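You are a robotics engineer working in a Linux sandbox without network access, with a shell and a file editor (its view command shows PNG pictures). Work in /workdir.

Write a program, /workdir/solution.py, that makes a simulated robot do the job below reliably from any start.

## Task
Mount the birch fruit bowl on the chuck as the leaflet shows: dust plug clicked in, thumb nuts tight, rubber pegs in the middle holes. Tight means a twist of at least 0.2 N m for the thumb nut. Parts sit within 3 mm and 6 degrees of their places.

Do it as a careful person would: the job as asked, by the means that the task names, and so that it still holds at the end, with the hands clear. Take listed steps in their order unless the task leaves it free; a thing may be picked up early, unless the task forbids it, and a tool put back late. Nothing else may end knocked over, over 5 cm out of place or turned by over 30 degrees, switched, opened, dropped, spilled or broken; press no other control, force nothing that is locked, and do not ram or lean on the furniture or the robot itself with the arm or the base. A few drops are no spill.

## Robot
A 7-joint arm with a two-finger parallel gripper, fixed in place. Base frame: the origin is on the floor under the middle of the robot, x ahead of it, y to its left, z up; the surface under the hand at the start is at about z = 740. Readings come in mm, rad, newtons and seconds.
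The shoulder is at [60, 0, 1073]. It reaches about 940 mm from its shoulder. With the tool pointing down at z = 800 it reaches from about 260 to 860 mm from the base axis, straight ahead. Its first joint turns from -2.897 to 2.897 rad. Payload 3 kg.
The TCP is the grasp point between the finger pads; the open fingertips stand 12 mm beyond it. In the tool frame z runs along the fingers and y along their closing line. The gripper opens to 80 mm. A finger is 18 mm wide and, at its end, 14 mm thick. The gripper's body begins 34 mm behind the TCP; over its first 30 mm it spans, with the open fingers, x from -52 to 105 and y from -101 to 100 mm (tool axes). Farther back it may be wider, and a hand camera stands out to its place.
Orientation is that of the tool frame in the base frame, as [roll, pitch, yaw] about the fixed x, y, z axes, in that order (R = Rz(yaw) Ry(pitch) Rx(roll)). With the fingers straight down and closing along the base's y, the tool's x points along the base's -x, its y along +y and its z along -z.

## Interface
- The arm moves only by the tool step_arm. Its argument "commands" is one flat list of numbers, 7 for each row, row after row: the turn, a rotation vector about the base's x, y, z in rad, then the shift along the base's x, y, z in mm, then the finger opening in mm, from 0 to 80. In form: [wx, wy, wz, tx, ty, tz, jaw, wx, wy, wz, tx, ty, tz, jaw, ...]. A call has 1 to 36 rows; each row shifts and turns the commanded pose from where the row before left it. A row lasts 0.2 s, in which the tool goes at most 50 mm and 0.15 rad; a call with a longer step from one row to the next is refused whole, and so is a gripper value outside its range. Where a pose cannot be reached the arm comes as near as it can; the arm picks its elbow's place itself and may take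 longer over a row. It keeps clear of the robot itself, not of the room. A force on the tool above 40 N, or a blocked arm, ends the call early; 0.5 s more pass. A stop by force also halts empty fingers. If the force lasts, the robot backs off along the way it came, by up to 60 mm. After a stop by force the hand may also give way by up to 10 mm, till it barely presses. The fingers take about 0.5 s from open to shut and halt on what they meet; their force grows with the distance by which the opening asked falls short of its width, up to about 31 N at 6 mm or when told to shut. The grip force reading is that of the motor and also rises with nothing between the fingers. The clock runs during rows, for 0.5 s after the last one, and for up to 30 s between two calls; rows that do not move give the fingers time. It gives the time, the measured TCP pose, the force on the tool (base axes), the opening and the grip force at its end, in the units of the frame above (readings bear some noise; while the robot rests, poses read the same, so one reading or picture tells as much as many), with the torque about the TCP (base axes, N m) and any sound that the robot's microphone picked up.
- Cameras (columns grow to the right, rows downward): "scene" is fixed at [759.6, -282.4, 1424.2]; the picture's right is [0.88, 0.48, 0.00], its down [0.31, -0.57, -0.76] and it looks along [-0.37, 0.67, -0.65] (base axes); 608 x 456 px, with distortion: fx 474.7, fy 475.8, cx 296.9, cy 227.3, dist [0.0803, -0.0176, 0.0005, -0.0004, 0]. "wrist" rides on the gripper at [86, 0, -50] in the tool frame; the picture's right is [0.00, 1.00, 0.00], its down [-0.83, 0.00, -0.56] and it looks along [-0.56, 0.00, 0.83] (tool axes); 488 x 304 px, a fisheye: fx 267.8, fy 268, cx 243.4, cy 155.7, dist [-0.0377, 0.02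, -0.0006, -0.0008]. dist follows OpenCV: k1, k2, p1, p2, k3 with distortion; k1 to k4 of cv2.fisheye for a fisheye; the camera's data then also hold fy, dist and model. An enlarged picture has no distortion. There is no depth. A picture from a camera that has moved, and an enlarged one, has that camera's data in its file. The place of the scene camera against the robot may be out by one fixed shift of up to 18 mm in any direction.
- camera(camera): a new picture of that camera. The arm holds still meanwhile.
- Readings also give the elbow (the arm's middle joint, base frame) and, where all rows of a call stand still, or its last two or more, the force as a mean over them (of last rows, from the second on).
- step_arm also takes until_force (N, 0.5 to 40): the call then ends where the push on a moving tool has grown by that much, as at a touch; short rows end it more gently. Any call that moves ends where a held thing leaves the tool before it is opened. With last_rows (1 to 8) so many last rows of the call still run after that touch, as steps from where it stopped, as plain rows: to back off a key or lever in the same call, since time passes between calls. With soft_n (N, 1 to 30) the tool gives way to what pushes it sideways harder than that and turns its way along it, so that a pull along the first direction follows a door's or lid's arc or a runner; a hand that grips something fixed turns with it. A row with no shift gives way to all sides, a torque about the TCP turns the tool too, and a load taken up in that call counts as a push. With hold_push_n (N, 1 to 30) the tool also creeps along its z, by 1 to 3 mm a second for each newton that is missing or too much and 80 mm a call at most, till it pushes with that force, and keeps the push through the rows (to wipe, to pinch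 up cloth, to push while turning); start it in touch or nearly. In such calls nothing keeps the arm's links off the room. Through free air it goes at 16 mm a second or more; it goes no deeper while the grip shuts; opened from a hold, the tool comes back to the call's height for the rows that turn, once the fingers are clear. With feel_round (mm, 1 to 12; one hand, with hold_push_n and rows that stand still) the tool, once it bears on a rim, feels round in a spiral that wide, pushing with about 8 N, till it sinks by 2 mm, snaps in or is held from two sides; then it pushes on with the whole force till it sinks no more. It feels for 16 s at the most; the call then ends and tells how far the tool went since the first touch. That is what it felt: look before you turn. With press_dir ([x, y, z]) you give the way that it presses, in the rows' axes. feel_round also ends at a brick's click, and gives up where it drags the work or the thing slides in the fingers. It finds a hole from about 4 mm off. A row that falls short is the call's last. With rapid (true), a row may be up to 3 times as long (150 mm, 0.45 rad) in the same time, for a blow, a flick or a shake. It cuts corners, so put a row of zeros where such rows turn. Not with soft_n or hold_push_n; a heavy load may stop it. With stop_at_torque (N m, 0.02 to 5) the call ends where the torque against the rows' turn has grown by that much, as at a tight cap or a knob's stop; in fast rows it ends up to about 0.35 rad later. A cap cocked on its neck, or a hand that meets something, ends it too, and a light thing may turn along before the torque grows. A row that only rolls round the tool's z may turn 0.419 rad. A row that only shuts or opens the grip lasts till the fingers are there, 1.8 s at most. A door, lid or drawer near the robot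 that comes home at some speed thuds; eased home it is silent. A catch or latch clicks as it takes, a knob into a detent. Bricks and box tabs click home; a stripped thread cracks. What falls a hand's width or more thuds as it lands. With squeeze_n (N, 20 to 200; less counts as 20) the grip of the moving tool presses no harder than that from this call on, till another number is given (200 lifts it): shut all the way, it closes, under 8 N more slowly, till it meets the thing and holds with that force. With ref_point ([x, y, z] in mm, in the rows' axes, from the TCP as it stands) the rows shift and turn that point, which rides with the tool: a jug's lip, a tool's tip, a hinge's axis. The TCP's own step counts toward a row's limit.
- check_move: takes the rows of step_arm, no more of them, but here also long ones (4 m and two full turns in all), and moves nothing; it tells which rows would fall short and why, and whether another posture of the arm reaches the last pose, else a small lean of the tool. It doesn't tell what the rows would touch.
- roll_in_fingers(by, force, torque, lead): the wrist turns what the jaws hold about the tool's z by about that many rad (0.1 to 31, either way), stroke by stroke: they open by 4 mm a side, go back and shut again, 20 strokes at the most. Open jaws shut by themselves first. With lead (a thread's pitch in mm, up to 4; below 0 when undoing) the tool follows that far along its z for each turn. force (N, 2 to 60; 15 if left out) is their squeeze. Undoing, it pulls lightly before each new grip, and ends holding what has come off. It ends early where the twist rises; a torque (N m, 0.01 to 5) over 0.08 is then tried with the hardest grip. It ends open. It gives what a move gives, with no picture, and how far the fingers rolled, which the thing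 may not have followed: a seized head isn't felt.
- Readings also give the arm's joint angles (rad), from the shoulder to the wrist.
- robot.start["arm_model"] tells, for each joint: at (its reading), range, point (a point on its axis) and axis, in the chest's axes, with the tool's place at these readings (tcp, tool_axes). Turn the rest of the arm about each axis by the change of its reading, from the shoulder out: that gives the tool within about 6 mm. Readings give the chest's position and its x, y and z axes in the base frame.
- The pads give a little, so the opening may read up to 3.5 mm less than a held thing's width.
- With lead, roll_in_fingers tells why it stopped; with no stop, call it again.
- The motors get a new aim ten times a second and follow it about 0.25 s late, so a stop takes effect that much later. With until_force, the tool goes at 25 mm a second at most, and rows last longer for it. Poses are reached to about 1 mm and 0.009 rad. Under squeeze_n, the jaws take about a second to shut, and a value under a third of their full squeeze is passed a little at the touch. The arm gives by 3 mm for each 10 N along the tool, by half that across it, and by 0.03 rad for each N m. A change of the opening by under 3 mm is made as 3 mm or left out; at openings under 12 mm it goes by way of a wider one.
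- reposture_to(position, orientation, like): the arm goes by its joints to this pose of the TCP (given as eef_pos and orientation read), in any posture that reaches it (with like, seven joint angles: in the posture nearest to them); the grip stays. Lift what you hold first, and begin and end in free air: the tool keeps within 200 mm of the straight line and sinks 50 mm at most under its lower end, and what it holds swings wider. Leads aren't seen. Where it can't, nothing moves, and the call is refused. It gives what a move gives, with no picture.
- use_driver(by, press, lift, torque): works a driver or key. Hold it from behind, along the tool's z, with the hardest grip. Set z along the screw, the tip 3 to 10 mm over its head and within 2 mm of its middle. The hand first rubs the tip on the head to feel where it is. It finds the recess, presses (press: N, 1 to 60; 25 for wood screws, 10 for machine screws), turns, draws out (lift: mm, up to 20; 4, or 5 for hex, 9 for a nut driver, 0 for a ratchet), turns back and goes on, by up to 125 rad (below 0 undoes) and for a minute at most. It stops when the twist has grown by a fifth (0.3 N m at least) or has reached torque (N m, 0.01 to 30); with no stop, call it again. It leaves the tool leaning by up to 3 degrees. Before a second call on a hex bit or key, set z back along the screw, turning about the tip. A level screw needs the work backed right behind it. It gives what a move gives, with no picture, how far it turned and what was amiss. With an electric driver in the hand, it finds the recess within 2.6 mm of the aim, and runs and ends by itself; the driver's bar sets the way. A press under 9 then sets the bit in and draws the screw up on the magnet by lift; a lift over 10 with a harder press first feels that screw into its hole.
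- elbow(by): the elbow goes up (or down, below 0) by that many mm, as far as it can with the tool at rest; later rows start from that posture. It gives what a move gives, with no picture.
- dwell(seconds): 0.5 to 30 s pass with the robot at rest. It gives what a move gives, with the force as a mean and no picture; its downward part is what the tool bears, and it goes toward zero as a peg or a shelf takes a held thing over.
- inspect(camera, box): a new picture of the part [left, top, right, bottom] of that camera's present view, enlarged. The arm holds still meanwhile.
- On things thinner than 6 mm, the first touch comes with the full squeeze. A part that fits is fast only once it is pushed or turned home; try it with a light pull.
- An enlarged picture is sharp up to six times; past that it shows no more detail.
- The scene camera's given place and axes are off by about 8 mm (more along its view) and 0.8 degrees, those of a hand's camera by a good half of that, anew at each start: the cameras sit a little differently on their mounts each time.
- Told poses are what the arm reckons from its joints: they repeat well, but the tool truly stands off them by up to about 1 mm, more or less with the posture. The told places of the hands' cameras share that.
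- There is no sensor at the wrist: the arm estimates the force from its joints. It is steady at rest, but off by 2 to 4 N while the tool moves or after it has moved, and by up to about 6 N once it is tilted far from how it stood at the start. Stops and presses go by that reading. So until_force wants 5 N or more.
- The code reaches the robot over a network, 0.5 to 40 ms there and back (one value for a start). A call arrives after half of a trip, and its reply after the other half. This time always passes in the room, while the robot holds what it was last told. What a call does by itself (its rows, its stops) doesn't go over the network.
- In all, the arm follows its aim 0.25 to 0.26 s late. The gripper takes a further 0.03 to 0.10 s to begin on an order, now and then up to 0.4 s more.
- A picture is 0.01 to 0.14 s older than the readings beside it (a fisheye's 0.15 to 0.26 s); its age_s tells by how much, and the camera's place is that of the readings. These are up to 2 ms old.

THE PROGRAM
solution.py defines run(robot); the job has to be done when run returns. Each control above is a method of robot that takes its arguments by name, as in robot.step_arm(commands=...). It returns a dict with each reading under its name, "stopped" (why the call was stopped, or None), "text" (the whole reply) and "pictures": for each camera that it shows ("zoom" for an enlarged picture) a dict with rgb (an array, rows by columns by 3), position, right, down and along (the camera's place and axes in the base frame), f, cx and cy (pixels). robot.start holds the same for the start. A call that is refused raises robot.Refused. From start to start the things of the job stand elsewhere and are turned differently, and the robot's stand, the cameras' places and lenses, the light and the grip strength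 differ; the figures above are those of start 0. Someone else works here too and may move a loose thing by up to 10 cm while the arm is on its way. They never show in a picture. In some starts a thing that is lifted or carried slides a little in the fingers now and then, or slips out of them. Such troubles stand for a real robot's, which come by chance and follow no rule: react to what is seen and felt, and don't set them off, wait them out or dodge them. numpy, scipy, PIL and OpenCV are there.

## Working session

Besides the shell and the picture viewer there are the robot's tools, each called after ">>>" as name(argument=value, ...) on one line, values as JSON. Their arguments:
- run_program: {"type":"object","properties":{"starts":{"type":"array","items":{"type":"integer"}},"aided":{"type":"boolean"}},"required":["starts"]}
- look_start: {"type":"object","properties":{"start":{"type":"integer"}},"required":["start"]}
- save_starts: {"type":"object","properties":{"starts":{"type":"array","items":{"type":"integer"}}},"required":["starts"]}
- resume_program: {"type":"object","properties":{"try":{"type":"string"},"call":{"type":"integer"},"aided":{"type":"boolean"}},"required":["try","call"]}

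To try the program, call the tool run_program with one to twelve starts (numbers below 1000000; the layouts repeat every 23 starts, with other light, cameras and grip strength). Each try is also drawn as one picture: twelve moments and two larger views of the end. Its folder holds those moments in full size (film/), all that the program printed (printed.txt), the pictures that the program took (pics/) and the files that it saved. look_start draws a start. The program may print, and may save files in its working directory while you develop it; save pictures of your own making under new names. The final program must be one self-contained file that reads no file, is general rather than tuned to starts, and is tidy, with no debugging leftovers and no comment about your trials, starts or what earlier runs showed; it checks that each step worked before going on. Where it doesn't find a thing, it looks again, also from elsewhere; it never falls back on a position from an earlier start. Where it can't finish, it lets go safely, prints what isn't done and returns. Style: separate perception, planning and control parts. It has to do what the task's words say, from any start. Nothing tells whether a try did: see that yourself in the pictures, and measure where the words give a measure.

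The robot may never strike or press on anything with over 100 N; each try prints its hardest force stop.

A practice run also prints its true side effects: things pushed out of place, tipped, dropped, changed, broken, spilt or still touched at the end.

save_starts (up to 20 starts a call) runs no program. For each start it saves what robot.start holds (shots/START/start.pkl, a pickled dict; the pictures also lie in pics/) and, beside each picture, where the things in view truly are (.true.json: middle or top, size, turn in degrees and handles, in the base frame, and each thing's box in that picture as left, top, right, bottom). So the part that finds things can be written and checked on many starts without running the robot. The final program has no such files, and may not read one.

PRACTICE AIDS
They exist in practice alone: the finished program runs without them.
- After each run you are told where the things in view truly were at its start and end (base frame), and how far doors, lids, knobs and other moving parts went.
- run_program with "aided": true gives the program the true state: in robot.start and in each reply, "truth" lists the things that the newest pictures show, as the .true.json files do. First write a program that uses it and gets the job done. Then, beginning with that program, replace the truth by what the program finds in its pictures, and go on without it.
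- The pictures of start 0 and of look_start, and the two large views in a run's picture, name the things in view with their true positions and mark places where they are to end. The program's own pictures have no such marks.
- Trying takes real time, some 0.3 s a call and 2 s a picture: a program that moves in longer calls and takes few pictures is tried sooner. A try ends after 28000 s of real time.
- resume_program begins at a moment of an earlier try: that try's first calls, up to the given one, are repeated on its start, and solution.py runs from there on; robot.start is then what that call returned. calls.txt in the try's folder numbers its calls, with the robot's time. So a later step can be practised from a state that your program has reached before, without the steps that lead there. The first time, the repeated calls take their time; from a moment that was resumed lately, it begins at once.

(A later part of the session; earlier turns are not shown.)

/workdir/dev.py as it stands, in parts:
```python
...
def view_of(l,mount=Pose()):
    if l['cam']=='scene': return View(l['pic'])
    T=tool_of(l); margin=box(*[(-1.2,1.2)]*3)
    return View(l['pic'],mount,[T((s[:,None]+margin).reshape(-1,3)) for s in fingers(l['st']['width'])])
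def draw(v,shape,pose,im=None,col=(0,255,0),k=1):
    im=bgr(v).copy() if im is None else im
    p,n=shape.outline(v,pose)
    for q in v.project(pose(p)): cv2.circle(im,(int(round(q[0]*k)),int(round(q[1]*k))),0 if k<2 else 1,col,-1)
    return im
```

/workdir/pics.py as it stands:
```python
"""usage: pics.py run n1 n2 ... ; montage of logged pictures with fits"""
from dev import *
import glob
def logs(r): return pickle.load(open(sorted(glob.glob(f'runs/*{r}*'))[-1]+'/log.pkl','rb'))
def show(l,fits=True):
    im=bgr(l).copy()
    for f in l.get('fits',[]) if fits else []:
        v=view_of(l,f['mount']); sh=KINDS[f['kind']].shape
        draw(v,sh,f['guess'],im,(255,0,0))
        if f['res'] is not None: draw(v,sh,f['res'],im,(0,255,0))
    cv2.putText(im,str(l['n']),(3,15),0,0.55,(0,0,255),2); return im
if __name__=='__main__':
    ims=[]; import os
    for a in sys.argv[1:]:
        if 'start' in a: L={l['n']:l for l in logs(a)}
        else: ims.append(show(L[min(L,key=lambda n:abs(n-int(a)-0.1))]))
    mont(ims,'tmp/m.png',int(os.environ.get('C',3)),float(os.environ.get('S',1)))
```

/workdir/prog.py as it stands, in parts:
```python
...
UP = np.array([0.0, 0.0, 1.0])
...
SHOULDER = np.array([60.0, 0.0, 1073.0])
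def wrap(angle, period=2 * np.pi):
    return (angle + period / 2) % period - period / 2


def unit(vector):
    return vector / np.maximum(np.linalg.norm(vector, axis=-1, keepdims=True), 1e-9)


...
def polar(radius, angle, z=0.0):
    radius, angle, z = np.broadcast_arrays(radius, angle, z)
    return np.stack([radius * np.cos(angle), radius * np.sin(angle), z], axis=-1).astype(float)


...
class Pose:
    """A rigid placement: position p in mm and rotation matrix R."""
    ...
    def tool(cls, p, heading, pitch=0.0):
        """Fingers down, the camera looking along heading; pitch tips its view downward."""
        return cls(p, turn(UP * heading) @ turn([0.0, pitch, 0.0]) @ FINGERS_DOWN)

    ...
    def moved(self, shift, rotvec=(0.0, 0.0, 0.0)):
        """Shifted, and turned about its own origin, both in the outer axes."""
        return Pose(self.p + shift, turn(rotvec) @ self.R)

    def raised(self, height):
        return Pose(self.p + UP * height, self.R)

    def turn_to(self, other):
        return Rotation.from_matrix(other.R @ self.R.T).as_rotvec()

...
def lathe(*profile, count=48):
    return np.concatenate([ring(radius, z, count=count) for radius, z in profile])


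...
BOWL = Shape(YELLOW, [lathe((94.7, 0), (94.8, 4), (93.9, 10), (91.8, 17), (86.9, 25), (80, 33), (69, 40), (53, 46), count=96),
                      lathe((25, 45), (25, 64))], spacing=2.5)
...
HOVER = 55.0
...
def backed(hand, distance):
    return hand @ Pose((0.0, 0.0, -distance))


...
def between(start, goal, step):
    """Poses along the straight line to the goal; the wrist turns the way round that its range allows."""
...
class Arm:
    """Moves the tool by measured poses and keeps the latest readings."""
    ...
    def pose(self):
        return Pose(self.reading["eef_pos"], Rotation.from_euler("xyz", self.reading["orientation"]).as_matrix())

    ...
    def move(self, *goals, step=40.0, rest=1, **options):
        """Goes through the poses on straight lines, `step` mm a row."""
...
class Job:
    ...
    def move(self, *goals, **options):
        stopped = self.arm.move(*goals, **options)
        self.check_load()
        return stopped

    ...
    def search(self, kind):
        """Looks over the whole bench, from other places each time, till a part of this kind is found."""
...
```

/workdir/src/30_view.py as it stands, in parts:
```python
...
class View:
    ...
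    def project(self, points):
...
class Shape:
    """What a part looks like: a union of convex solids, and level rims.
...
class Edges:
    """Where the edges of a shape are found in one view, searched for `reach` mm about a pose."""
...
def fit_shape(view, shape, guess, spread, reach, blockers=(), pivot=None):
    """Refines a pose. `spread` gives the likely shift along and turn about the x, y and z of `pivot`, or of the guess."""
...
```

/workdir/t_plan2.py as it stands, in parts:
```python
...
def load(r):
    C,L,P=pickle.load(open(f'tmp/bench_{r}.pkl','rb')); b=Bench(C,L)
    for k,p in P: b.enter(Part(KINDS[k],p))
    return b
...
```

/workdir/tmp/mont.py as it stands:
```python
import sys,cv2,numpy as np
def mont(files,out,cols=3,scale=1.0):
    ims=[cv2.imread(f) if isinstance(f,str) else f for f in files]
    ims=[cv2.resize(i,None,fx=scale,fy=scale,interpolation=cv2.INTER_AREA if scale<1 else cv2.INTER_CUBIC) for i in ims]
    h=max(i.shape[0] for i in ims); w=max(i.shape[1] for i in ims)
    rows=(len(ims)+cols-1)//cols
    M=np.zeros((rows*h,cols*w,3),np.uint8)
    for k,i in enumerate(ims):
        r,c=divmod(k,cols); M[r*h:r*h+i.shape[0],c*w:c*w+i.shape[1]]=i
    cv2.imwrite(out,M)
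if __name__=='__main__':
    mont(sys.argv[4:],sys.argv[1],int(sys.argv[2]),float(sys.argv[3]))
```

```bash
cd /workdir && python3 - <<'E'
import pickle,numpy as np
np.set_printoptions(suppress=True,precision=3,linewidth=150)
for s in (0,5):
  d=pickle.load(open(f'/workdir/shots/{s}/start.pkl','rb'))
  for k,v in d['arm_model'].items(): print(k,np.array(v).tolist())
  print(d['chest position'],d['chest axes'],d['eef_pos'])
for s in range(12):
  d=pickle.load(open(f'/workdir/shots/{s}/start.pkl','rb')); print(d['chest position'],np.array(d['arm_model']['point'][1]),d['eef_pos'])
E
cat runs/018_start0/printed.txt | cut -c1-160 | head -40
```

```text
at [0.66514, -0.22358, 0.02042, 2.27259, 0.00524, 1.0931, 0.6826]
range [[-2.86234, 2.86234], [-1.72788, 1.72788], [-2.86234, 2.86234], [0.10472, 3.03687], [-2.86234, 2.86234], [-0.57596, 3.12414], [-3.64774, 2.07694]]
point [[60.0, 0.0, 0.0], [60.0, 0.0, 0.0], [4.9, -43.2, 308.1], [67.1, 7.7, 326.4], [360.8, 247.1, 222.9], [360.8, 247.1, 222.9], [429.0, 302.6, 115.9]]
axis [[0.0, 0.0, 1.0], [-0.6172, 0.7868, 0.0], [-0.1744, -0.1368, 0.9751], [-0.6328, 0.7743, -0.0045], [0.6887, 0.5602, -0.4603], [-0.6309, 0.7758, 0.0001], [-0.0005, -0.0002, -1.0]]
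slides [False, False, False, False, False, False, False]
tcp [429.0, 302.6, 15.9]
tool_axes [[-1.0, -0.0001, 0.0005], [-0.0001, 1.0, -0.0002], [-0.0005, -0.0002, -1.0]]
[0.1, -0.1, 1073.0] [[1.0, 0.0, 0.0], [0.0, 1.0, 0.0], [0.0, 0.0, 1.0]] [428.9, 302.6, 1089.1]
at [1.21911, -0.30316, 0.00262, 2.31954, 0.00035, 1.12452, 1.22191]
range [[-2.86234, 2.86234], [-1.72788, 1.72788], [-2.86234, 2.86234], [0.10472, 3.03687], [-2.86234, 2.86234], [-0.57596, 3.12414], [-3.64774, 2.07694]]
point [[60.0, 0.0, 0.0], [60.0, 0.0, 0.0], [27.5, -88.6, 301.6], [54.4, -14.6, 326.2], [185.2, 344.4, 235.2], [185.2, 344.4, 235.2], [215.4, 427.2, 128.3]]
axis [[0.0, 0.0, 1.0], [-0.9388, 0.3445, 0.0], [-0.1028, -0.2803, 0.9544], [-0.9397, 0.3421, -0.0008], [0.309, 0.8478, -0.4309], [-0.9396, 0.3422, -0.0005], [0.0008, 0.0006, -1.0]]
slides [False, False, False, False, False, False, False]
tcp [215.5, 427.2, 28.3]
tool_axes [[-1.0, 0.0005, -0.0008], [0.0005, 1.0, 0.0006], [0.0008, 0.0006, -1.0]]
[0.1, -0.2, 1072.9] [[1.0, 0.0, 0.0], [0.0, 1.0, 0.0], [0.0, 0.0, 1.0]] [215.4, 427.1, 1101.3]
[0.1, -0.1, 1073.0] [60.  0.  0.] [428.9, 302.6, 1089.1]
[-0.1, -0.1, 1073.0] [60.  0.  0.] [394.0, -70.6, 1032.3]
[0.1, 0.0, 1073.1] [60.  0.  0.] [228.4, 384.7, 1079.4]
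[0.3, 0.1, 1073.0] [60.  0.  0.] [479.6, 213.2, 1032.1]
[0.0, 0.1, 1073.0] [60.  0.  0.] [188.1, -365.3, 1085.4]
[0.1, -0.2, 1072.9] [60.  0.  0.] [215.4, 427.1, 1101.3]
[-0.2, -0.1, 1073.1] [60.  0.  0.] [243.9, -331.4, 1061.7]
[0.1, -0.1, 1073.1] [60.  0.  0.] [419.2, 244.5, 1090.7]
[0.1, -0.1, 1072.9] [60.  0.  0.] [406.4, 59.5, 1057.1]
[0.2, 0.0, 1073.0] [60.  0.  0.] [432.3, 79.9, 1070.6]
[-0.1, -0.1, 1073.1] [60.  0.  0.] [557.7, -41.3, 1090.2]
[0.3, -0.0, 1073.1] [60.  0.  0.] [305.8, 468.6, 1131.0]
```

```bash
cd /workdir && cat > solution.py <<'E'
import sys; sys.path.insert(0,'/workdir')
from dev import *
def run(robot):
    a=Arm(robot); rng=np.random.default_rng(int(abs(a.pose.p[1])))
    a.move(Pose.tool((520,0,1000),0.0)); a.reading=robot.elbow(by=150); P0=a.pose; out=[]
    print(a.reading['joint angles'])
    for i in range(350):
        r,be,z,w,p=rng.uniform([250,-0.9,760,-2.35,-1.0],[850,0.9,860,3.92,1.3])
        T=Pose.tool(SHOULDER*[1,1,0]+polar(r,be,z),be+w,p)
        hi=backed(T,HOVER); top=hi.raised(70)
        S=between(P0,top,1e4); S=[P0]+S[::-1][::2][::-1]+[hi,T]
        rows=sum([[*map(float,np.r_[x.turn_to(y),y.p-x.p]),40.0] for x,y in zip(S,S[1:])],[])
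        try: t=robot.check_move(commands=rows)['text']
        except robot.Refused as e: t='REF '+str(e)
        out.append((T.p,T.R,len(S)-1,t,(r,be,z,w,p)))
    pickle.dump(out,open('reach.pkl','wb'))
E
```

```text
(no output)
```

>>> run_program(starts=[0,1,2])

```text
start 0: the program ran to its end; ended at 5 s after 353 calls; force stops 0; side effects: none; picture: runs/023_start0/film.png
truly, at the start (base frame, mm): jaw plate middle [215.0, 478.0, 750.0], turned 142.0 degrees; jaw plate middle [372.0, 646.0, 750.0], turned 118.0 degrees; jaw plate middle [245.0, 802.0, 750.0], turned -105.0 degrees; jaw plate middle [80.0, 637.0, 750.0], turned -83.0 degrees; rubber peg middle [643.0, 127.0, 761.0], turned -45.0 degrees; rubber peg middle [676.0, 95.0, 761.0], turned -45.0 degrees; rubber peg middle [679.0, 163.0, 761.0], turned -45.0 degrees; rubber peg middle [711.0, 130.0, 761.0], turned -45.0 degrees; rubber peg middle [714.0, 198.0, 761.0], turned -45.0 degrees; rubber peg middle [747.0, 165.0, 761.0], turned -45.0 degrees; rubber peg middle [750.0, 233.0, 761.0], turned -45.0 degrees; rubber peg middle [782.0, 201.0, 761.0], turned -45.0 degrees; birch fruit bowl middle [607.0, 319.0, 772.0], turned -24.0 degrees; dust plug middle [306.0, 394.0, 753.0], turned -93.0 degrees; thumb nut middle [368.0, 302.0, 752.0], turned -28.0 degrees; thumb nut middle [405.0, 209.0, 752.0], turned -158.0 degrees
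truly, at the end (base frame, mm): jaw plate middle [215.0, 478.0, 750.0], turned 142.0 degrees; jaw plate middle [372.0, 646.0, 750.0], turned 118.0 degrees; jaw plate middle [245.0, 802.0, 750.0], turned -105.0 degrees; rubber peg middle [643.0, 127.0, 761.0], turned -45.0 degrees; rubber peg middle [676.0, 95.0, 761.0], turned -45.0 degrees; rubber peg middle [679.0, 163.0, 761.0], turned -45.0 degrees; rubber peg middle [711.0, 130.0, 761.0], turned -45.0 degrees; rubber peg middle [714.0, 198.0, 761.0], turned -45.0 degrees; rubber peg middle [747.0, 165.0, 761.0], turned -45.0 degrees; rubber peg middle [750.0, 233.0, 761.0], turned -45.0 degrees; rubber peg middle [782.0, 201.0, 761.0], turned -45.0 degrees; birch fruit bowl middle [607.0, 319.0, 772.0], turned -24.0 degrees; dust plug middle [306.0, 394.0, 753.0], turned -93.0 degrees; thumb nut middle [368.0, 302.0, 752.0], turned -28.0 degrees; thumb nut middle [405.0, 209.0, 752.0], turned -158.0 degrees; thumb nut middle [516.0, 184.0, 752.0], turned -83.0 degrees
[0.36, -0.18, -0.356, 2.459, -0.082, 0.852, 0.063]

start 1: the program ran to its end; ended at 5 s after 353 calls; force stops 0; side effects: none; picture: runs/023_start1/film.png
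truly, at the start (base frame, mm): jaw plate middle [263.0, 417.0, 750.0], turned 162.0 degrees; jaw plate middle [432.0, 568.0, 750.0], turned -40.0 degrees; jaw plate middle [312.0, 725.0, 750.0], turned 32.0 degrees; jaw plate middle [147.0, 581.0, 750.0], turned -30.0 degrees; rubber peg middle [714.0, 57.0, 761.0], turned -45.0 degrees; rubber peg middle [747.0, 24.0, 761.0], turned -45.0 degrees; rubber peg middle [750.0, 92.0, 761.0], turned -45.0 degrees; rubber peg middle [782.0, 59.0, 761.0], turned -45.0 degrees; rubber peg middle [785.0, 127.0, 761.0], turned -45.0 degrees; rubber peg middle [817.0, 95.0, 761.0], turned -45.0 degrees; rubber peg middle [820.0, 163.0, 761.0], turned -45.0 degrees; rubber peg middle [853.0, 130.0, 761.0], turned -45.0 degrees; birch fruit bowl middle [705.0, 286.0, 772.0], turned -57.0 degrees; dust plug middle [369.0, 245.0, 753.0], turned -55.0 degrees; thumb nut middle [542.0, 216.0, 752.0], turned 103.0 degrees; thumb nut middle [594.0, 171.0, 752.0], turned -42.0 degrees
truly, at the end (base frame, mm): jaw plate middle [263.0, 417.0, 750.0], turned 162.0 degrees; jaw plate middle [432.0, 568.0, 750.0], turned -40.0 degrees; jaw plate middle [312.0, 725.0, 750.0], turned 32.0 degrees; jaw plate middle [147.0, 581.0, 750.0], turned -30.0 degrees; rubber peg middle [714.0, 57.0, 761.0], turned -45.0 degrees; rubber peg middle [747.0, 24.0, 761.0], turned -45.0 degrees; rubber peg middle [750.0, 92.0, 761.0], turned -45.0 degrees; rubber peg middle [782.0, 59.0, 761.0], turned -45.0 degrees; rubber peg middle [785.0, 127.0, 761.0], turned -45.0 degrees; rubber peg middle [817.0, 95.0, 761.0], turned -45.0 degrees; rubber peg middle [820.0, 163.0, 761.0], turned -45.0 degrees; rubber peg middle [853.0, 130.0, 761.0], turned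 -45.0 degrees; birch fruit bowl middle [705.0, 286.0, 772.0], turned -57.0 degrees; dust plug middle [369.0, 245.0, 753.0], turned -55.0 degrees; thumb nut middle [542.0, 216.0, 752.0], turned 103.0 degrees; thumb nut middle [594.0, 171.0, 752.0], turned -42.0 degrees
[-0.113, -0.166, 0.112, 2.457, 0.024, 0.848, -0.019]

start 2: the program ran to its end; ended at 7 s after 353 calls; force stops 0; side effects: none; picture: runs/023_start2/film.png
truly, at the start (base frame, mm): jaw plate middle [223.0, 448.0, 750.0], turned -42.0 degrees; jaw plate middle [327.0, 734.0, 750.0], turned -132.0 degrees; jaw plate middle [143.0, 809.0, 750.0], turned -46.0 degrees; jaw plate middle [42.0, 640.0, 750.0], turned -111.0 degrees; rubber peg middle [608.0, 163.0, 761.0], turned -45.0 degrees; rubber peg middle [641.0, 130.0, 761.0], turned -45.0 degrees; rubber peg middle [643.0, 198.0, 761.0], turned -45.0 degrees; rubber peg middle [676.0, 165.0, 761.0], turned -45.0 degrees; rubber peg middle [679.0, 233.0, 761.0], turned -45.0 degrees; rubber peg middle [711.0, 201.0, 761.0], turned -45.0 degrees; rubber peg middle [714.0, 269.0, 761.0], turned -45.0 degrees; rubber peg middle [747.0, 236.0, 761.0], turned -45.0 degrees; birch fruit bowl middle [555.0, 443.0, 772.0], turned -21.0 degrees; dust plug middle [308.0, 365.0, 753.0], turned -45.0 degrees; thumb nut middle [401.0, 326.0, 752.0], turned -48.0 degrees; thumb nut middle [355.0, 394.0, 752.0], turned 130.0 degrees
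truly, at the end (base frame, mm): jaw plate middle [223.0, 448.0, 750.0], turned -42.0 degrees; jaw plate middle [327.0, 734.0, 750.0], turned -132.0 degrees; jaw plate middle [143.0, 809.0, 750.0], turned -46.0 degrees; jaw plate middle [42.0, 640.0, 750.0], turned -111.0 degrees; rubber peg middle [608.0, 163.0, 761.0], turned -45.0 degrees; rubber peg middle [641.0, 130.0, 761.0], turned -45.0 degrees; rubber peg middle [643.0, 198.0, 761.0], turned -45.0 degrees; rubber peg middle [676.0, 165.0, 761.0], turned -45.0 degrees; rubber peg middle [679.0, 233.0, 761.0], turned -45.0 degrees; rubber peg middle [711.0, 201.0, 761.0], turned -45.0 degrees; rubber peg middle [714.0, 269.0, 761.0], turned -45.0 degrees; rubber peg middle [747.0, 236.0, 761.0], turned -45.0 degrees; birch fruit bowl middle [555.0, 443.0, 772.0], turned -21.0 degrees; dust plug middle [308.0, 365.0, 753.0], turned -45.0 degrees; thumb nut middle [401.0, 326.0, 752.0], turned -48.0 degrees; thumb nut middle [355.0, 394.0, 752.0], turned 130.0 degrees
[0.768, -0.232, -0.761, 2.456, -0.209, 0.867, 0.159]
```

```bash
cd /workdir && cat > t_reach.py <<'E'
from dev import *
import glob,re
D=sum([pickle.load(open(f,'rb')) for f in sorted(glob.glob('runs/023*/reach.pkl'))],[])
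def posture(pose):
    along,wrist=pose.R[:,2],pose([0,0,-207.])-SHOULDER
    aside=np.zeros(3)
    for _ in range(4):
        c=wrist-88*aside; d=np.linalg.norm(c)
        el=np.arcsin(c[2]/d)-np.arccos(np.clip((392.8**2+d*d-326.6**2)/(2*392.8*d),-1,1))-0.2116
        out=unit(c*[1,1,0]); f=out*np.cos(el)+UP*np.sin(el); n=np.cross(UP,out)
        h=unit(np.cross(f,along)); h=h*np.sign(h@n); aside=np.cross(along,h)
    ang=lambda a,b,ax: np.arctan2(np.cross(a,b)@ax,a@b)
    return d,ang(n,h,f),ang(f,along,h),wrap(ang(h,pose.R[:,1],along)+0.785)-0.785
if __name__=='__main__':
  print(collections.Counter(re.sub(r'[-\d.]+','#',d[3])[:150] for d in D).most_common(8))
E
python3 t_reach.py
```

```text
[('every row is in reach', 818), ('would fall short: row #, #, # (row #: the arm is stretched; short by # mm and # rad; no clear posture reaches the last pose from here; it does with th', 34), ('would fall short: row #, #, #, # (row #: the arm is stretched; short by # mm and # rad; no clear posture reaches the last pose from here)', 24), ('would fall short: row #, #, #, #, # (row #: the arm is stretched; short by # mm and # rad; no clear posture reaches the last pose from here)', 15), ('would fall short: row #, #, # (row #: the arm is stretched; short by # mm and # rad; no clear posture reaches the last pose from here)', 15), ('would fall short: row #, #, #, # (row #: the arm is stretched; short by # mm and # rad; no clear posture reaches the last pose from here; it does with', 14), ("would fall short: row #, #, # (row #: the arm would meet the robot's body; short by # mm and # rad; another posture of the arm reaches the last pose)", 11), ("would fall short: row #, #, #, # (row #: the arm would meet the robot's body; short by # mm and # rad; another posture of the arm reaches the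 last pos", 9)]
```

```bash
cd /workdir && cat > t_reach2.py <<'E'
from t_reach import *
rows=[]
for p,R,n,t,par in D:
    T=Pose(p,R); hi=backed(T,HOVER); P=[posture(x) for x in (T,hi,hi.raised(70))]
    why=re.search(r'\(row \d+: ([^;]*)',t); why=why.group(1) if why else 'ok'
    first=int(re.search(r'row (\d+)',t).group(1))-n if why!='ok' else 1
    rows.append((why,first,np.array(P),par,min(map(reach_to_spare,(T,hi,hi.raised(70))))))
print(collections.Counter(r[0] for r in rows))
ok=np.array([r[0]=='ok' for r in rows]); old=np.array([r[4] for r in rows])>0
print('old model: pred ok',old.sum(),'wrong',(old&~ok).sum(),'missed',(~old&ok).sum())
dmax=np.array([r[2][:,0].max() for r in rows]); dmin=np.array([r[2][:,0].min() for r in rows])
def hist(name,v,edges,m):
    print(name,' '.join(f'{a:g}..:{(ok&m&(v>=a)&(v<b)).sum()}/{(m&(v>=a)&(v<b)).sum()}' for a,b in zip(edges,edges[1:])))
hist('dmax',dmax,[600,690,700,705,710,715,720,730,2000],dmin>250)
m=dmax<708
hist('dmin',dmin,[0,100,130,160,190,220,250,300,400,800],m)
m&=dmin>200
q7=np.array([r[2][:,3][np.abs(r[2][:,3]+0.785).argmax()] for r in rows]); hist('q7',q7,[-4,-3.8,-3.6,-3.4,-3.2,-3,1.4,1.6,1.8,2,2.2,2.4],m)
q6=np.array([r[2][:,2].min() for r in rows]); hist('q6',q6,[-2,-1,-0.7,-0.5,-0.3,0,0.3,1,2,2.6,3.2],m)
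for r,mm in zip(rows,m):
    if mm and r[0]!='ok': print(r[0][:30],r[1],np.round(r[3],2),r[2][0],r[2][2],round(r[4]))
E
python3 t_reach2.py | cut -c1-190 | head -70
```

```text
Counter({'ok': 818, 'the arm is stretched': 144, "the arm would meet the robot's body": 40, 'joint 4 at its end (1 is at the shoulder)': 20, 'joint 5 at its end (1 is at the shoulder)': 9, '
old model: pred ok 574 wrong 12 missed 256
dmax 600..:153/155 690..:26/26 700..:5/5 705..:7/7 710..:3/3 715..:7/7 720..:5/19 730..:0/134
dmin 0..:0/7 100..:0/15 130..:0/15 160..:4/19 190..:21/30 220..:40/45 250..:71/82 300..:160/163 400..:504/508
q7 -4..:18/21 -3.8..:25/29 -3.6..:29/36 -3.4..:36/40 -3.2..:37/44 -3..:548/551 1.4..:18/18 1.6..:17/17 1.8..:14/14 2..:24/25 2.2..:27/27
q6 -2..:25/41 -1..:32/38 -0.7..:35/36 -0.5..:19/20 -0.3..:19/19 0..:84/84 0.3..:383/387 1..:196/197 2..:0/0 2.6..:0/0
the arm would meet the robot's -2 [397.62   0.37 830.79   3.01   1.28] [318.37   0.23  -1.82  -3.01] [218.02   0.31  -1.84  -2.97] 10
joint 5 at its end (1 is at th -1 [650.37   0.47 769.41   3.13   1.02] [506.43   0.02  -0.93  -3.14] [418.06   0.02  -0.92  -3.14] 19
joint 2, 5 at its end (1 is at -1 [817.54   0.52 856.83   3.33   1.27] [650.64  -0.44  -0.72  -2.89] [575.28  -0.44  -0.79  -2.92] -30
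the arm would meet the robot's -3 [350.82   0.89 788.51   2.65   0.63] [246.48   0.6   -0.9   -2.8 ] [212.84   1.32  -0.59  -3.35] -6
joint 5 at its end (1 is at th -1 [507.03  -0.89 809.27   3.02   1.05] [371.35   0.18  -1.26  -3.1 ] [277.15   0.22  -1.18  -3.11] 15
joint 5 at its end (1 is at th -3 [471.94   0.33 822.25   3.28   1.28] [372.86  -0.22  -1.63  -3.22] [275.49  -0.27  -1.63  -3.24] -18
the arm would meet the robot's -5 [387.     0.24 851.26   3.81   1.23] [321.75  -1.11  -1.38  -3.49] [268.15  -1.38  -1.26  -3.33] -154
the arm would meet the robot's -2 [278.52   0.19 826.09  -1.64  -0.75] [272.92  -0.98   0.87  -3.45] [279.39  -0.67   1.19  -3.71] -101
joint 5 at its end (1 is at th -4 [453.11   0.03 761.7    3.5    1.15] [390.67  -0.54  -1.49  -3.36] [292.92  -0.65  -1.46  -3.41] -73
joint 4, 7 at its end (1 is at -5 [352.91  -0.66 810.22   3.73   0.64] [246.38  -0.79  -0.8   -3.45] [211.47   1.5    0.35   1.14] -99
the arm would meet the robot's -1 [396.48   0.8  840.81  -0.67  -0.78] [296.49   1.07  -0.82   0.13] [246.06  -1.5    0.54   2.15] 7
the arm would meet the robot's -4 [262.08   0.59 773.43  -2.16  -0.95] [353.22  -0.62   1.07  -3.25] [366.8   -0.47   1.35  -3.38] -144
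the arm would meet the robot's -3 [303.51   0.13 763.01  -1.26  -0.65] [373.69  -1.35   0.63  -3.01] [237.78  -1.05   0.78  -3.77] -49
joint 2, 5 at its end (1 is at -1 [465.9   -0.24 776.17   3.4    1.07] [371.71  -0.39  -1.4   -3.29] [273.47  -0.48  -1.35  -3.3 ] -48
joint 4, 5 at its end (1 is at -3 [387.24   0.26 774.99   3.38   1.09] [326.12  -0.38  -1.64  -3.38] [220.73  -0.49  -1.62  -3.44] -43
joint 6 at its end (1 is at th 0 [445.18   0.54 804.75  -0.59  -0.99] [355.25   0.88  -1.13   0.21] [293.8    1.14  -1.01   0.05] 18
joint 4, 5 at its end (1 is at -3 [380.79  -0.1  786.81   3.37   1.21] [333.77  -0.41  -1.78  -3.39] [230.57  -0.53  -1.8   -3.49] -45
joint 2, 5 at its end (1 is at -1 [640.02  -0.8  763.26   3.28   1.03] [504.3   -0.22  -0.96  -3.12] [415.7   -0.25  -0.95  -3.12] -14
joint 5 at its end (1 is at th -2 [791.44  -0.67 807.04   3.1    1.3 ] [640.44   0.09  -0.84  -3.18] [556.83   0.09  -0.94  -3.17] 17
the arm would meet the robot's -2 [445.62   0.74 815.49  -1.22  -0.84] [388.44  -1.4    0.85  -3.6 ] [363.07  -1.13   0.97  -3.85] -63
the arm would meet the robot's -2 [314.47  -0.15 793.42  -1.1   -0.72] [270.96   1.46  -0.69  -0.21] [224.28  -1.12   0.82  -3.88] -36
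the arm would meet the robot's 0 [276.41   0.86 805.72  -1.72  -0.56] [263.17  -0.98   0.66  -3.47] [259.26  -0.59   1.01  -3.79] -84
joint 5 at its end (1 is at th -1 [563.34   0.8  797.47   3.07   1.06] [422.72   0.1   -1.15  -3.13] [330.76   0.13  -1.1   -3.14] 17
joint 6 at its end (1 is at th 0 [405.56   0.42 765.13  -0.59  -0.94] [341.67   0.84  -1.17   0.35] [267.45   1.1   -1.02   0.24] 14
the arm would meet the robot's -1 [359.42  -0.48 856.58   3.52   0.42] [248.34  -1.04  -0.33  -2.85] [201.69   0.4    0.37  -3.84] -45
joint 5 at its end (1 is at th -2 [439.49   0.82 780.88   3.04   1.19] [366.53   0.16  -1.65  -3.07] [263.85   0.19  -1.68  -3.04] 15
joint 2, 5 at its end (1 is at -1 [467.97  -0.08 781.33   3.49   1.13] [382.2   -0.53  -1.42  -3.33] [287.76  -0.64  -1.37  -3.34] -70
joint 4, 5 at its end (1 is at -4 [396.47   0.51 853.54   3.41   1.3 ] [304.95  -0.47  -1.76  -3.38] [208.18  -0.61  -1.7   -3.43] -55
the arm would meet the robot's -3 [323.25   0.15 770.01  -0.9   -0.79] [298.91   1.22  -0.86   0.51] [216.78  -1.47   0.74  -3.72] -13
```

```bash
cd /workdir && cat >> t_reach2.py <<'E'
print('=====')
q5=np.array([np.abs(r[2][:,1]).max() for r in rows]); w=np.array([r[3][3] for r in rows])
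for lim5 in (1.0,1.3,1.6):
  for name,c7 in (('q7',(q7>-3.6)&(q7<2.03)),('w',(w<3.6)&(w>-2.03)),('both',(q7>-3.6)&(q7<2.03)&(w<3.6)&(w>-2.03))):
    new=(dmax<714)&(dmin>185)&(q6>-0.55)&c7&(q5<lim5)
    print(lim5,name,new.sum(),'wrong',(new&~ok).sum(),'missed',(~new&ok).sum())
new=(dmax<714)&(dmin>185)&(q6>-0.55)&(w<3.6)&(w>-2.03)
for r,mm in zip(rows,new):
    if mm and r[0]!='ok': print(r[0][:30],r[1],np.round(r[3],2),r[2][0],r[2][2],round(r[4]))
E
python3 t_reach2.py | cut -c1-190 | sed -n '/=====/,$p'
```

```text
=====
1.0 q7 495 wrong 2 missed 325
1.0 w 500 wrong 4 missed 322
1.0 both 469 wrong 1 missed 350
1.3 q7 570 wrong 2 missed 250
1.3 w 584 wrong 5 missed 239
1.3 both 538 wrong 1 missed 281
1.6 q7 633 wrong 2 missed 187
1.6 w 657 wrong 7 missed 168
1.6 both 595 wrong 1 missed 224
the arm would meet the robot's -2 [278.52   0.19 826.09  -1.64  -0.75] [272.92  -0.98   0.87  -3.45] [279.39  -0.67   1.19  -3.71] -101
the arm would meet the robot's -3 [303.51   0.13 763.01  -1.26  -0.65] [373.69  -1.35   0.63  -3.01] [237.78  -1.05   0.78  -3.77] -49
joint 4 at its end (1 is at th 0 [285.19   0.39 797.08  -1.52  -0.04] [212.39  -0.75   0.06   2.19] [204.78  -0.07   0.66   1.6 ] 7
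joint 4 at its end (1 is at th 0 [264.73   0.8  795.49   2.56  -0.08] [205.76   0.38   0.14  -2.86] [204.28   0.06   0.75  -2.64] 6
the arm would meet the robot's -2 [445.62   0.74 815.49  -1.22  -0.84] [388.44  -1.4    0.85  -3.6 ] [363.07  -1.13   0.97  -3.85] -63
the arm would meet the robot's 0 [276.41   0.86 805.72  -1.72  -0.56] [263.17  -0.98   0.66  -3.47] [259.26  -0.59   1.01  -3.79] -84
the arm would meet the robot's -1 [359.42  -0.48 856.58   3.52   0.42] [248.34  -1.04  -0.33  -2.85] [201.69   0.4    0.37  -3.84] -45
```

```bash
cd /workdir && cat > t_bowl.py <<'E'
from pics import *
import prog
S=[]
for r in ('020_start23','020_start25','020_start27'):
    for l in logs(r):
        for f in l.get('fits',[]):
            if f['kind']==4 and f['res'] is not None and len([s for s in S if s[0]==r and s[1]==f['what']])<1: S.append((r,f['what'],view_of(l,f['mount']),f['guess'],f['res']))
ims=[]
for r,w,v,g,res in S:
    print(r,w,g.p,res.p-g.p)
    ims.append(draw(v,BOWL,res))
mont(ims,'tmp/m.png',3,0.9)
E
python3 t_bowl.py
```

```text
020_start23 sight [606.43 320.51 739.45] [0. 0. 0.]
020_start23 held [423.71 452.37 862.55] [0.51 0.39 1.34]
020_start23 placed [423.57 452.86 829.45] [ 1.41 -0.31  0.78]
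020_start25 sight [554.01 443.85 739.55] [0. 0. 0.]
020_start25 held [388.04 488.27 862.35] [-0.72  0.16  1.35]
020_start25 placed [388.19 488.84 829.55] [0.04 0.37 1.07]
020_start27 sight [ 609.16 -193.33  739.5 ] [0. 0. 0.]
020_start27 held [570.91 -30.95 862.21] [0.43 0.08 1.52]
020_start27 placed [570.89 -30.25 829.5 ] [0.12 0.57 2.16]
```

View /workdir/tmp/m.png

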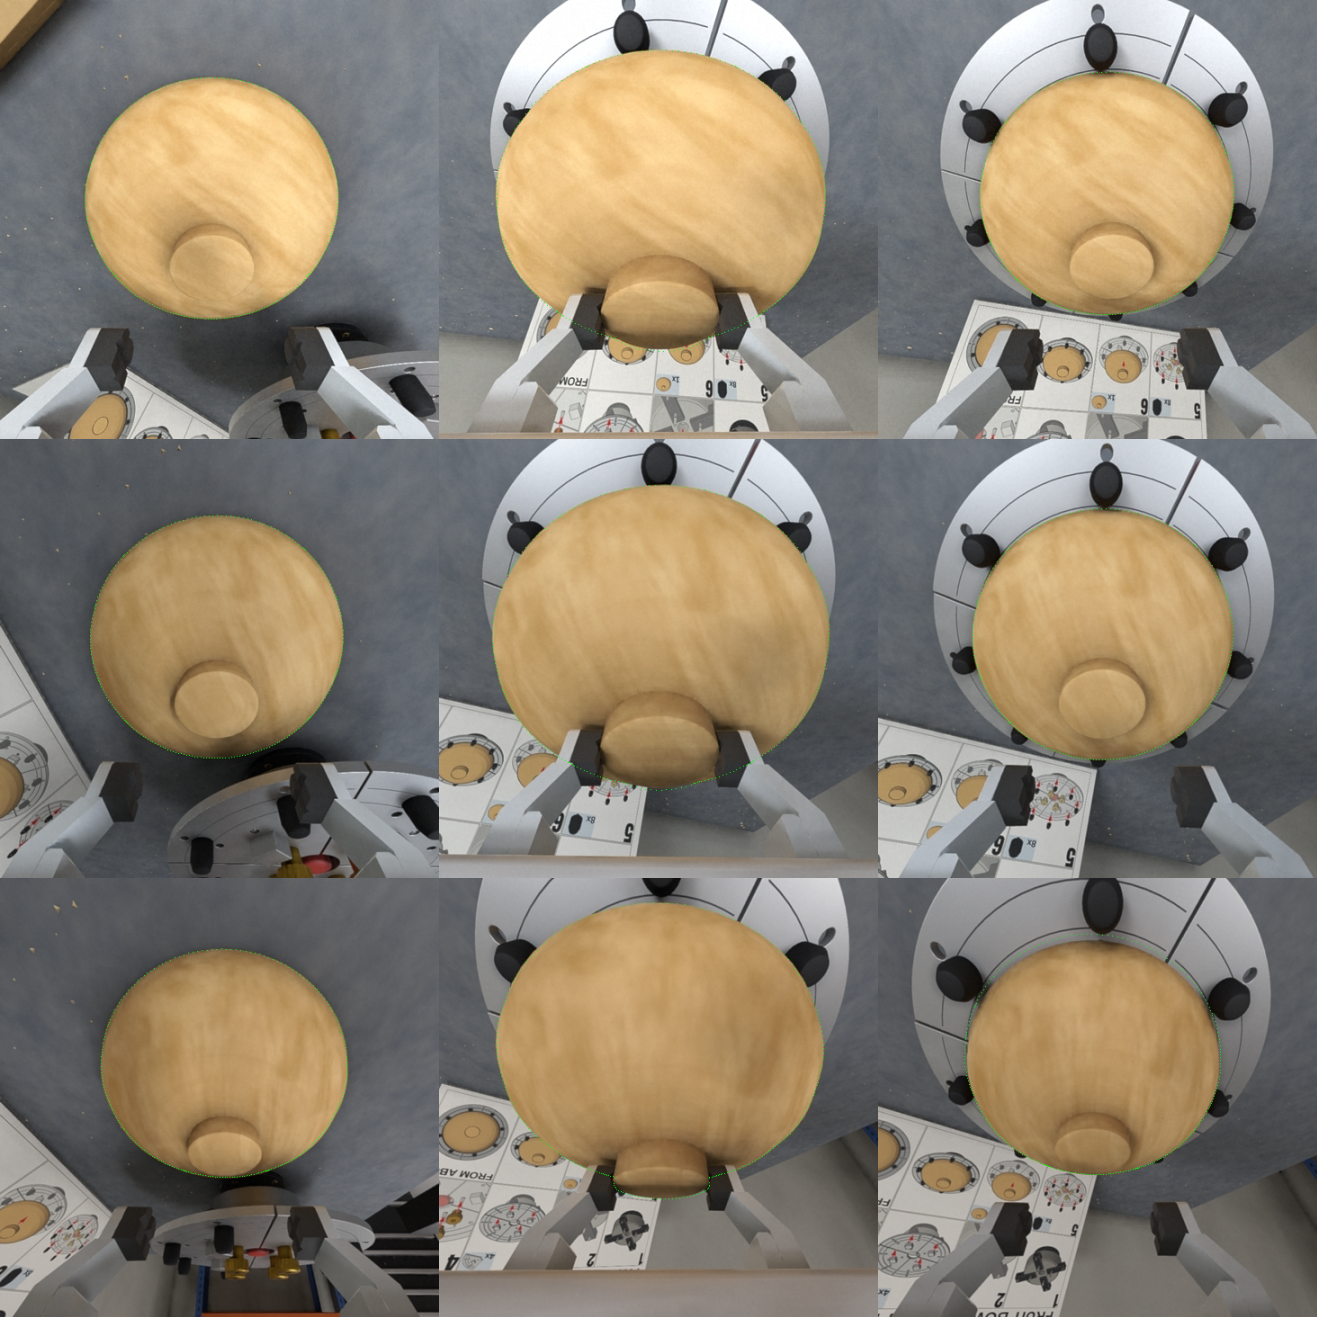

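```bash
cd /workdir && cat >> t_bowl.py <<'E'
from scipy.optimize import least_squares
Z=np.array([0,2,5,10,17,25,33,40,46.]); R0=np.array([94.2,94.7,94.7,93.9,91.8,86.9,80,69,53.])
def shape(R): return Shape(YELLOW,[lathe(*zip(R,Z),count=96),lathe((25,45),(25,64))],spacing=2.5)
R=R0.copy(); off=np.zeros((len(S),2))
for it in range(4):
    sh=shape(R); E=[Edges(v,sh,g.moved([*o,0]),2.5 if it<2 else 1.2) for (r,w,v,g,res),o in zip(S,off)]
    def mis(x):
        out=[]
        for e,(r,w,v,g,res),o in zip(E,S,x[len(Z):].reshape(-1,2)):
            p=e.points.copy(); rad=np.hypot(p[:,0],p[:,1]); k=rad>40
            p[k,:2]*=((rad+np.interp(p[:,2],Z,x[:len(Z)]))/rad)[k,None]
            out.append(np.sum((v.project(g.moved([*o,0])(p))-e.pixels)*e.normals,1)*e.scale)
        return np.concatenate(out+[x[:len(Z)]*0.3])
    s=least_squares(mis,np.r_[np.zeros(len(Z)),off.ravel()],loss='cauchy',f_scale=0.4)
    R=R+s.x[:len(Z)]; off=s.x[len(Z):].reshape(-1,2); print(R,np.median(abs(s.fun)))
print(off.T); sh=shape(R)
print(np.histogram(np.concatenate([e.points[:,2] for e in E]),[-1,1,3,7,13,21,29,36,43,50,70]))
for (r,w,v,g,res) in S:
    f=fit_shape(v,sh,g,[1,1,4,0.01,0.01,0],3.0); print(r,w,f.pose.p-g.p,round(f.support,2),round(f.pose.lean,3))
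E
python3 t_bowl.py | tail -18
```

```text
020_start27 held [570.91 -30.95 862.21] [0.43 0.08 1.52]
020_start27 placed [570.89 -30.25 829.5 ] [0.12 0.57 2.16]
[94.2  93.89 94.14 93.51 91.93 87.7  81.55 71.87 53.  ] 0.19574168655367252
[93.51 93.39 93.91 93.4  91.66 87.62 81.63 72.03 53.  ] 0.1691119254613824
[93.29 93.21 93.73 93.32 91.55 87.65 81.68 72.12 53.  ] 0.16021487223097414
[93.17 93.16 93.65 93.29 91.51 87.66 81.69 72.2  53.  ] 0.1531134971871394
[[ 0.27  0.05  1.19  0.83 -1.24 -0.36 -0.16 -0.71  0.72]
 [-1.1  -0.43 -1.46 -0.75 -0.77 -0.65 -1.53 -0.26  1.26]]
(array([ 51,   4, 229, 352, 316, 283, 597, 205,   0,  37]), array([-1,  1,  3,  7, 13, 21, 29, 36, 43, 50, 70]))
020_start23 sight [ 0.27 -1.08 -0.31] 1.0 0.004
020_start23 held [ 0.15 -0.52  0.02] 0.76 0.009
020_start23 placed [ 1.15 -1.47 -0.15] 0.96 0.003
020_start25 sight [ 0.78 -0.76 -0.67] 1.0 0.003
020_start25 held [-1.06 -0.86  0.05] 0.85 0.005
020_start25 placed [-0.35 -0.67  0.32] 0.95 0.003
020_start27 sight [-0.12 -1.52  0.02] 1.0 0.003
020_start27 held [-0.64 -0.37 -0.01] 0.73 0.006
020_start27 placed [0.66 1.17 0.46] 0.98 0.005
```

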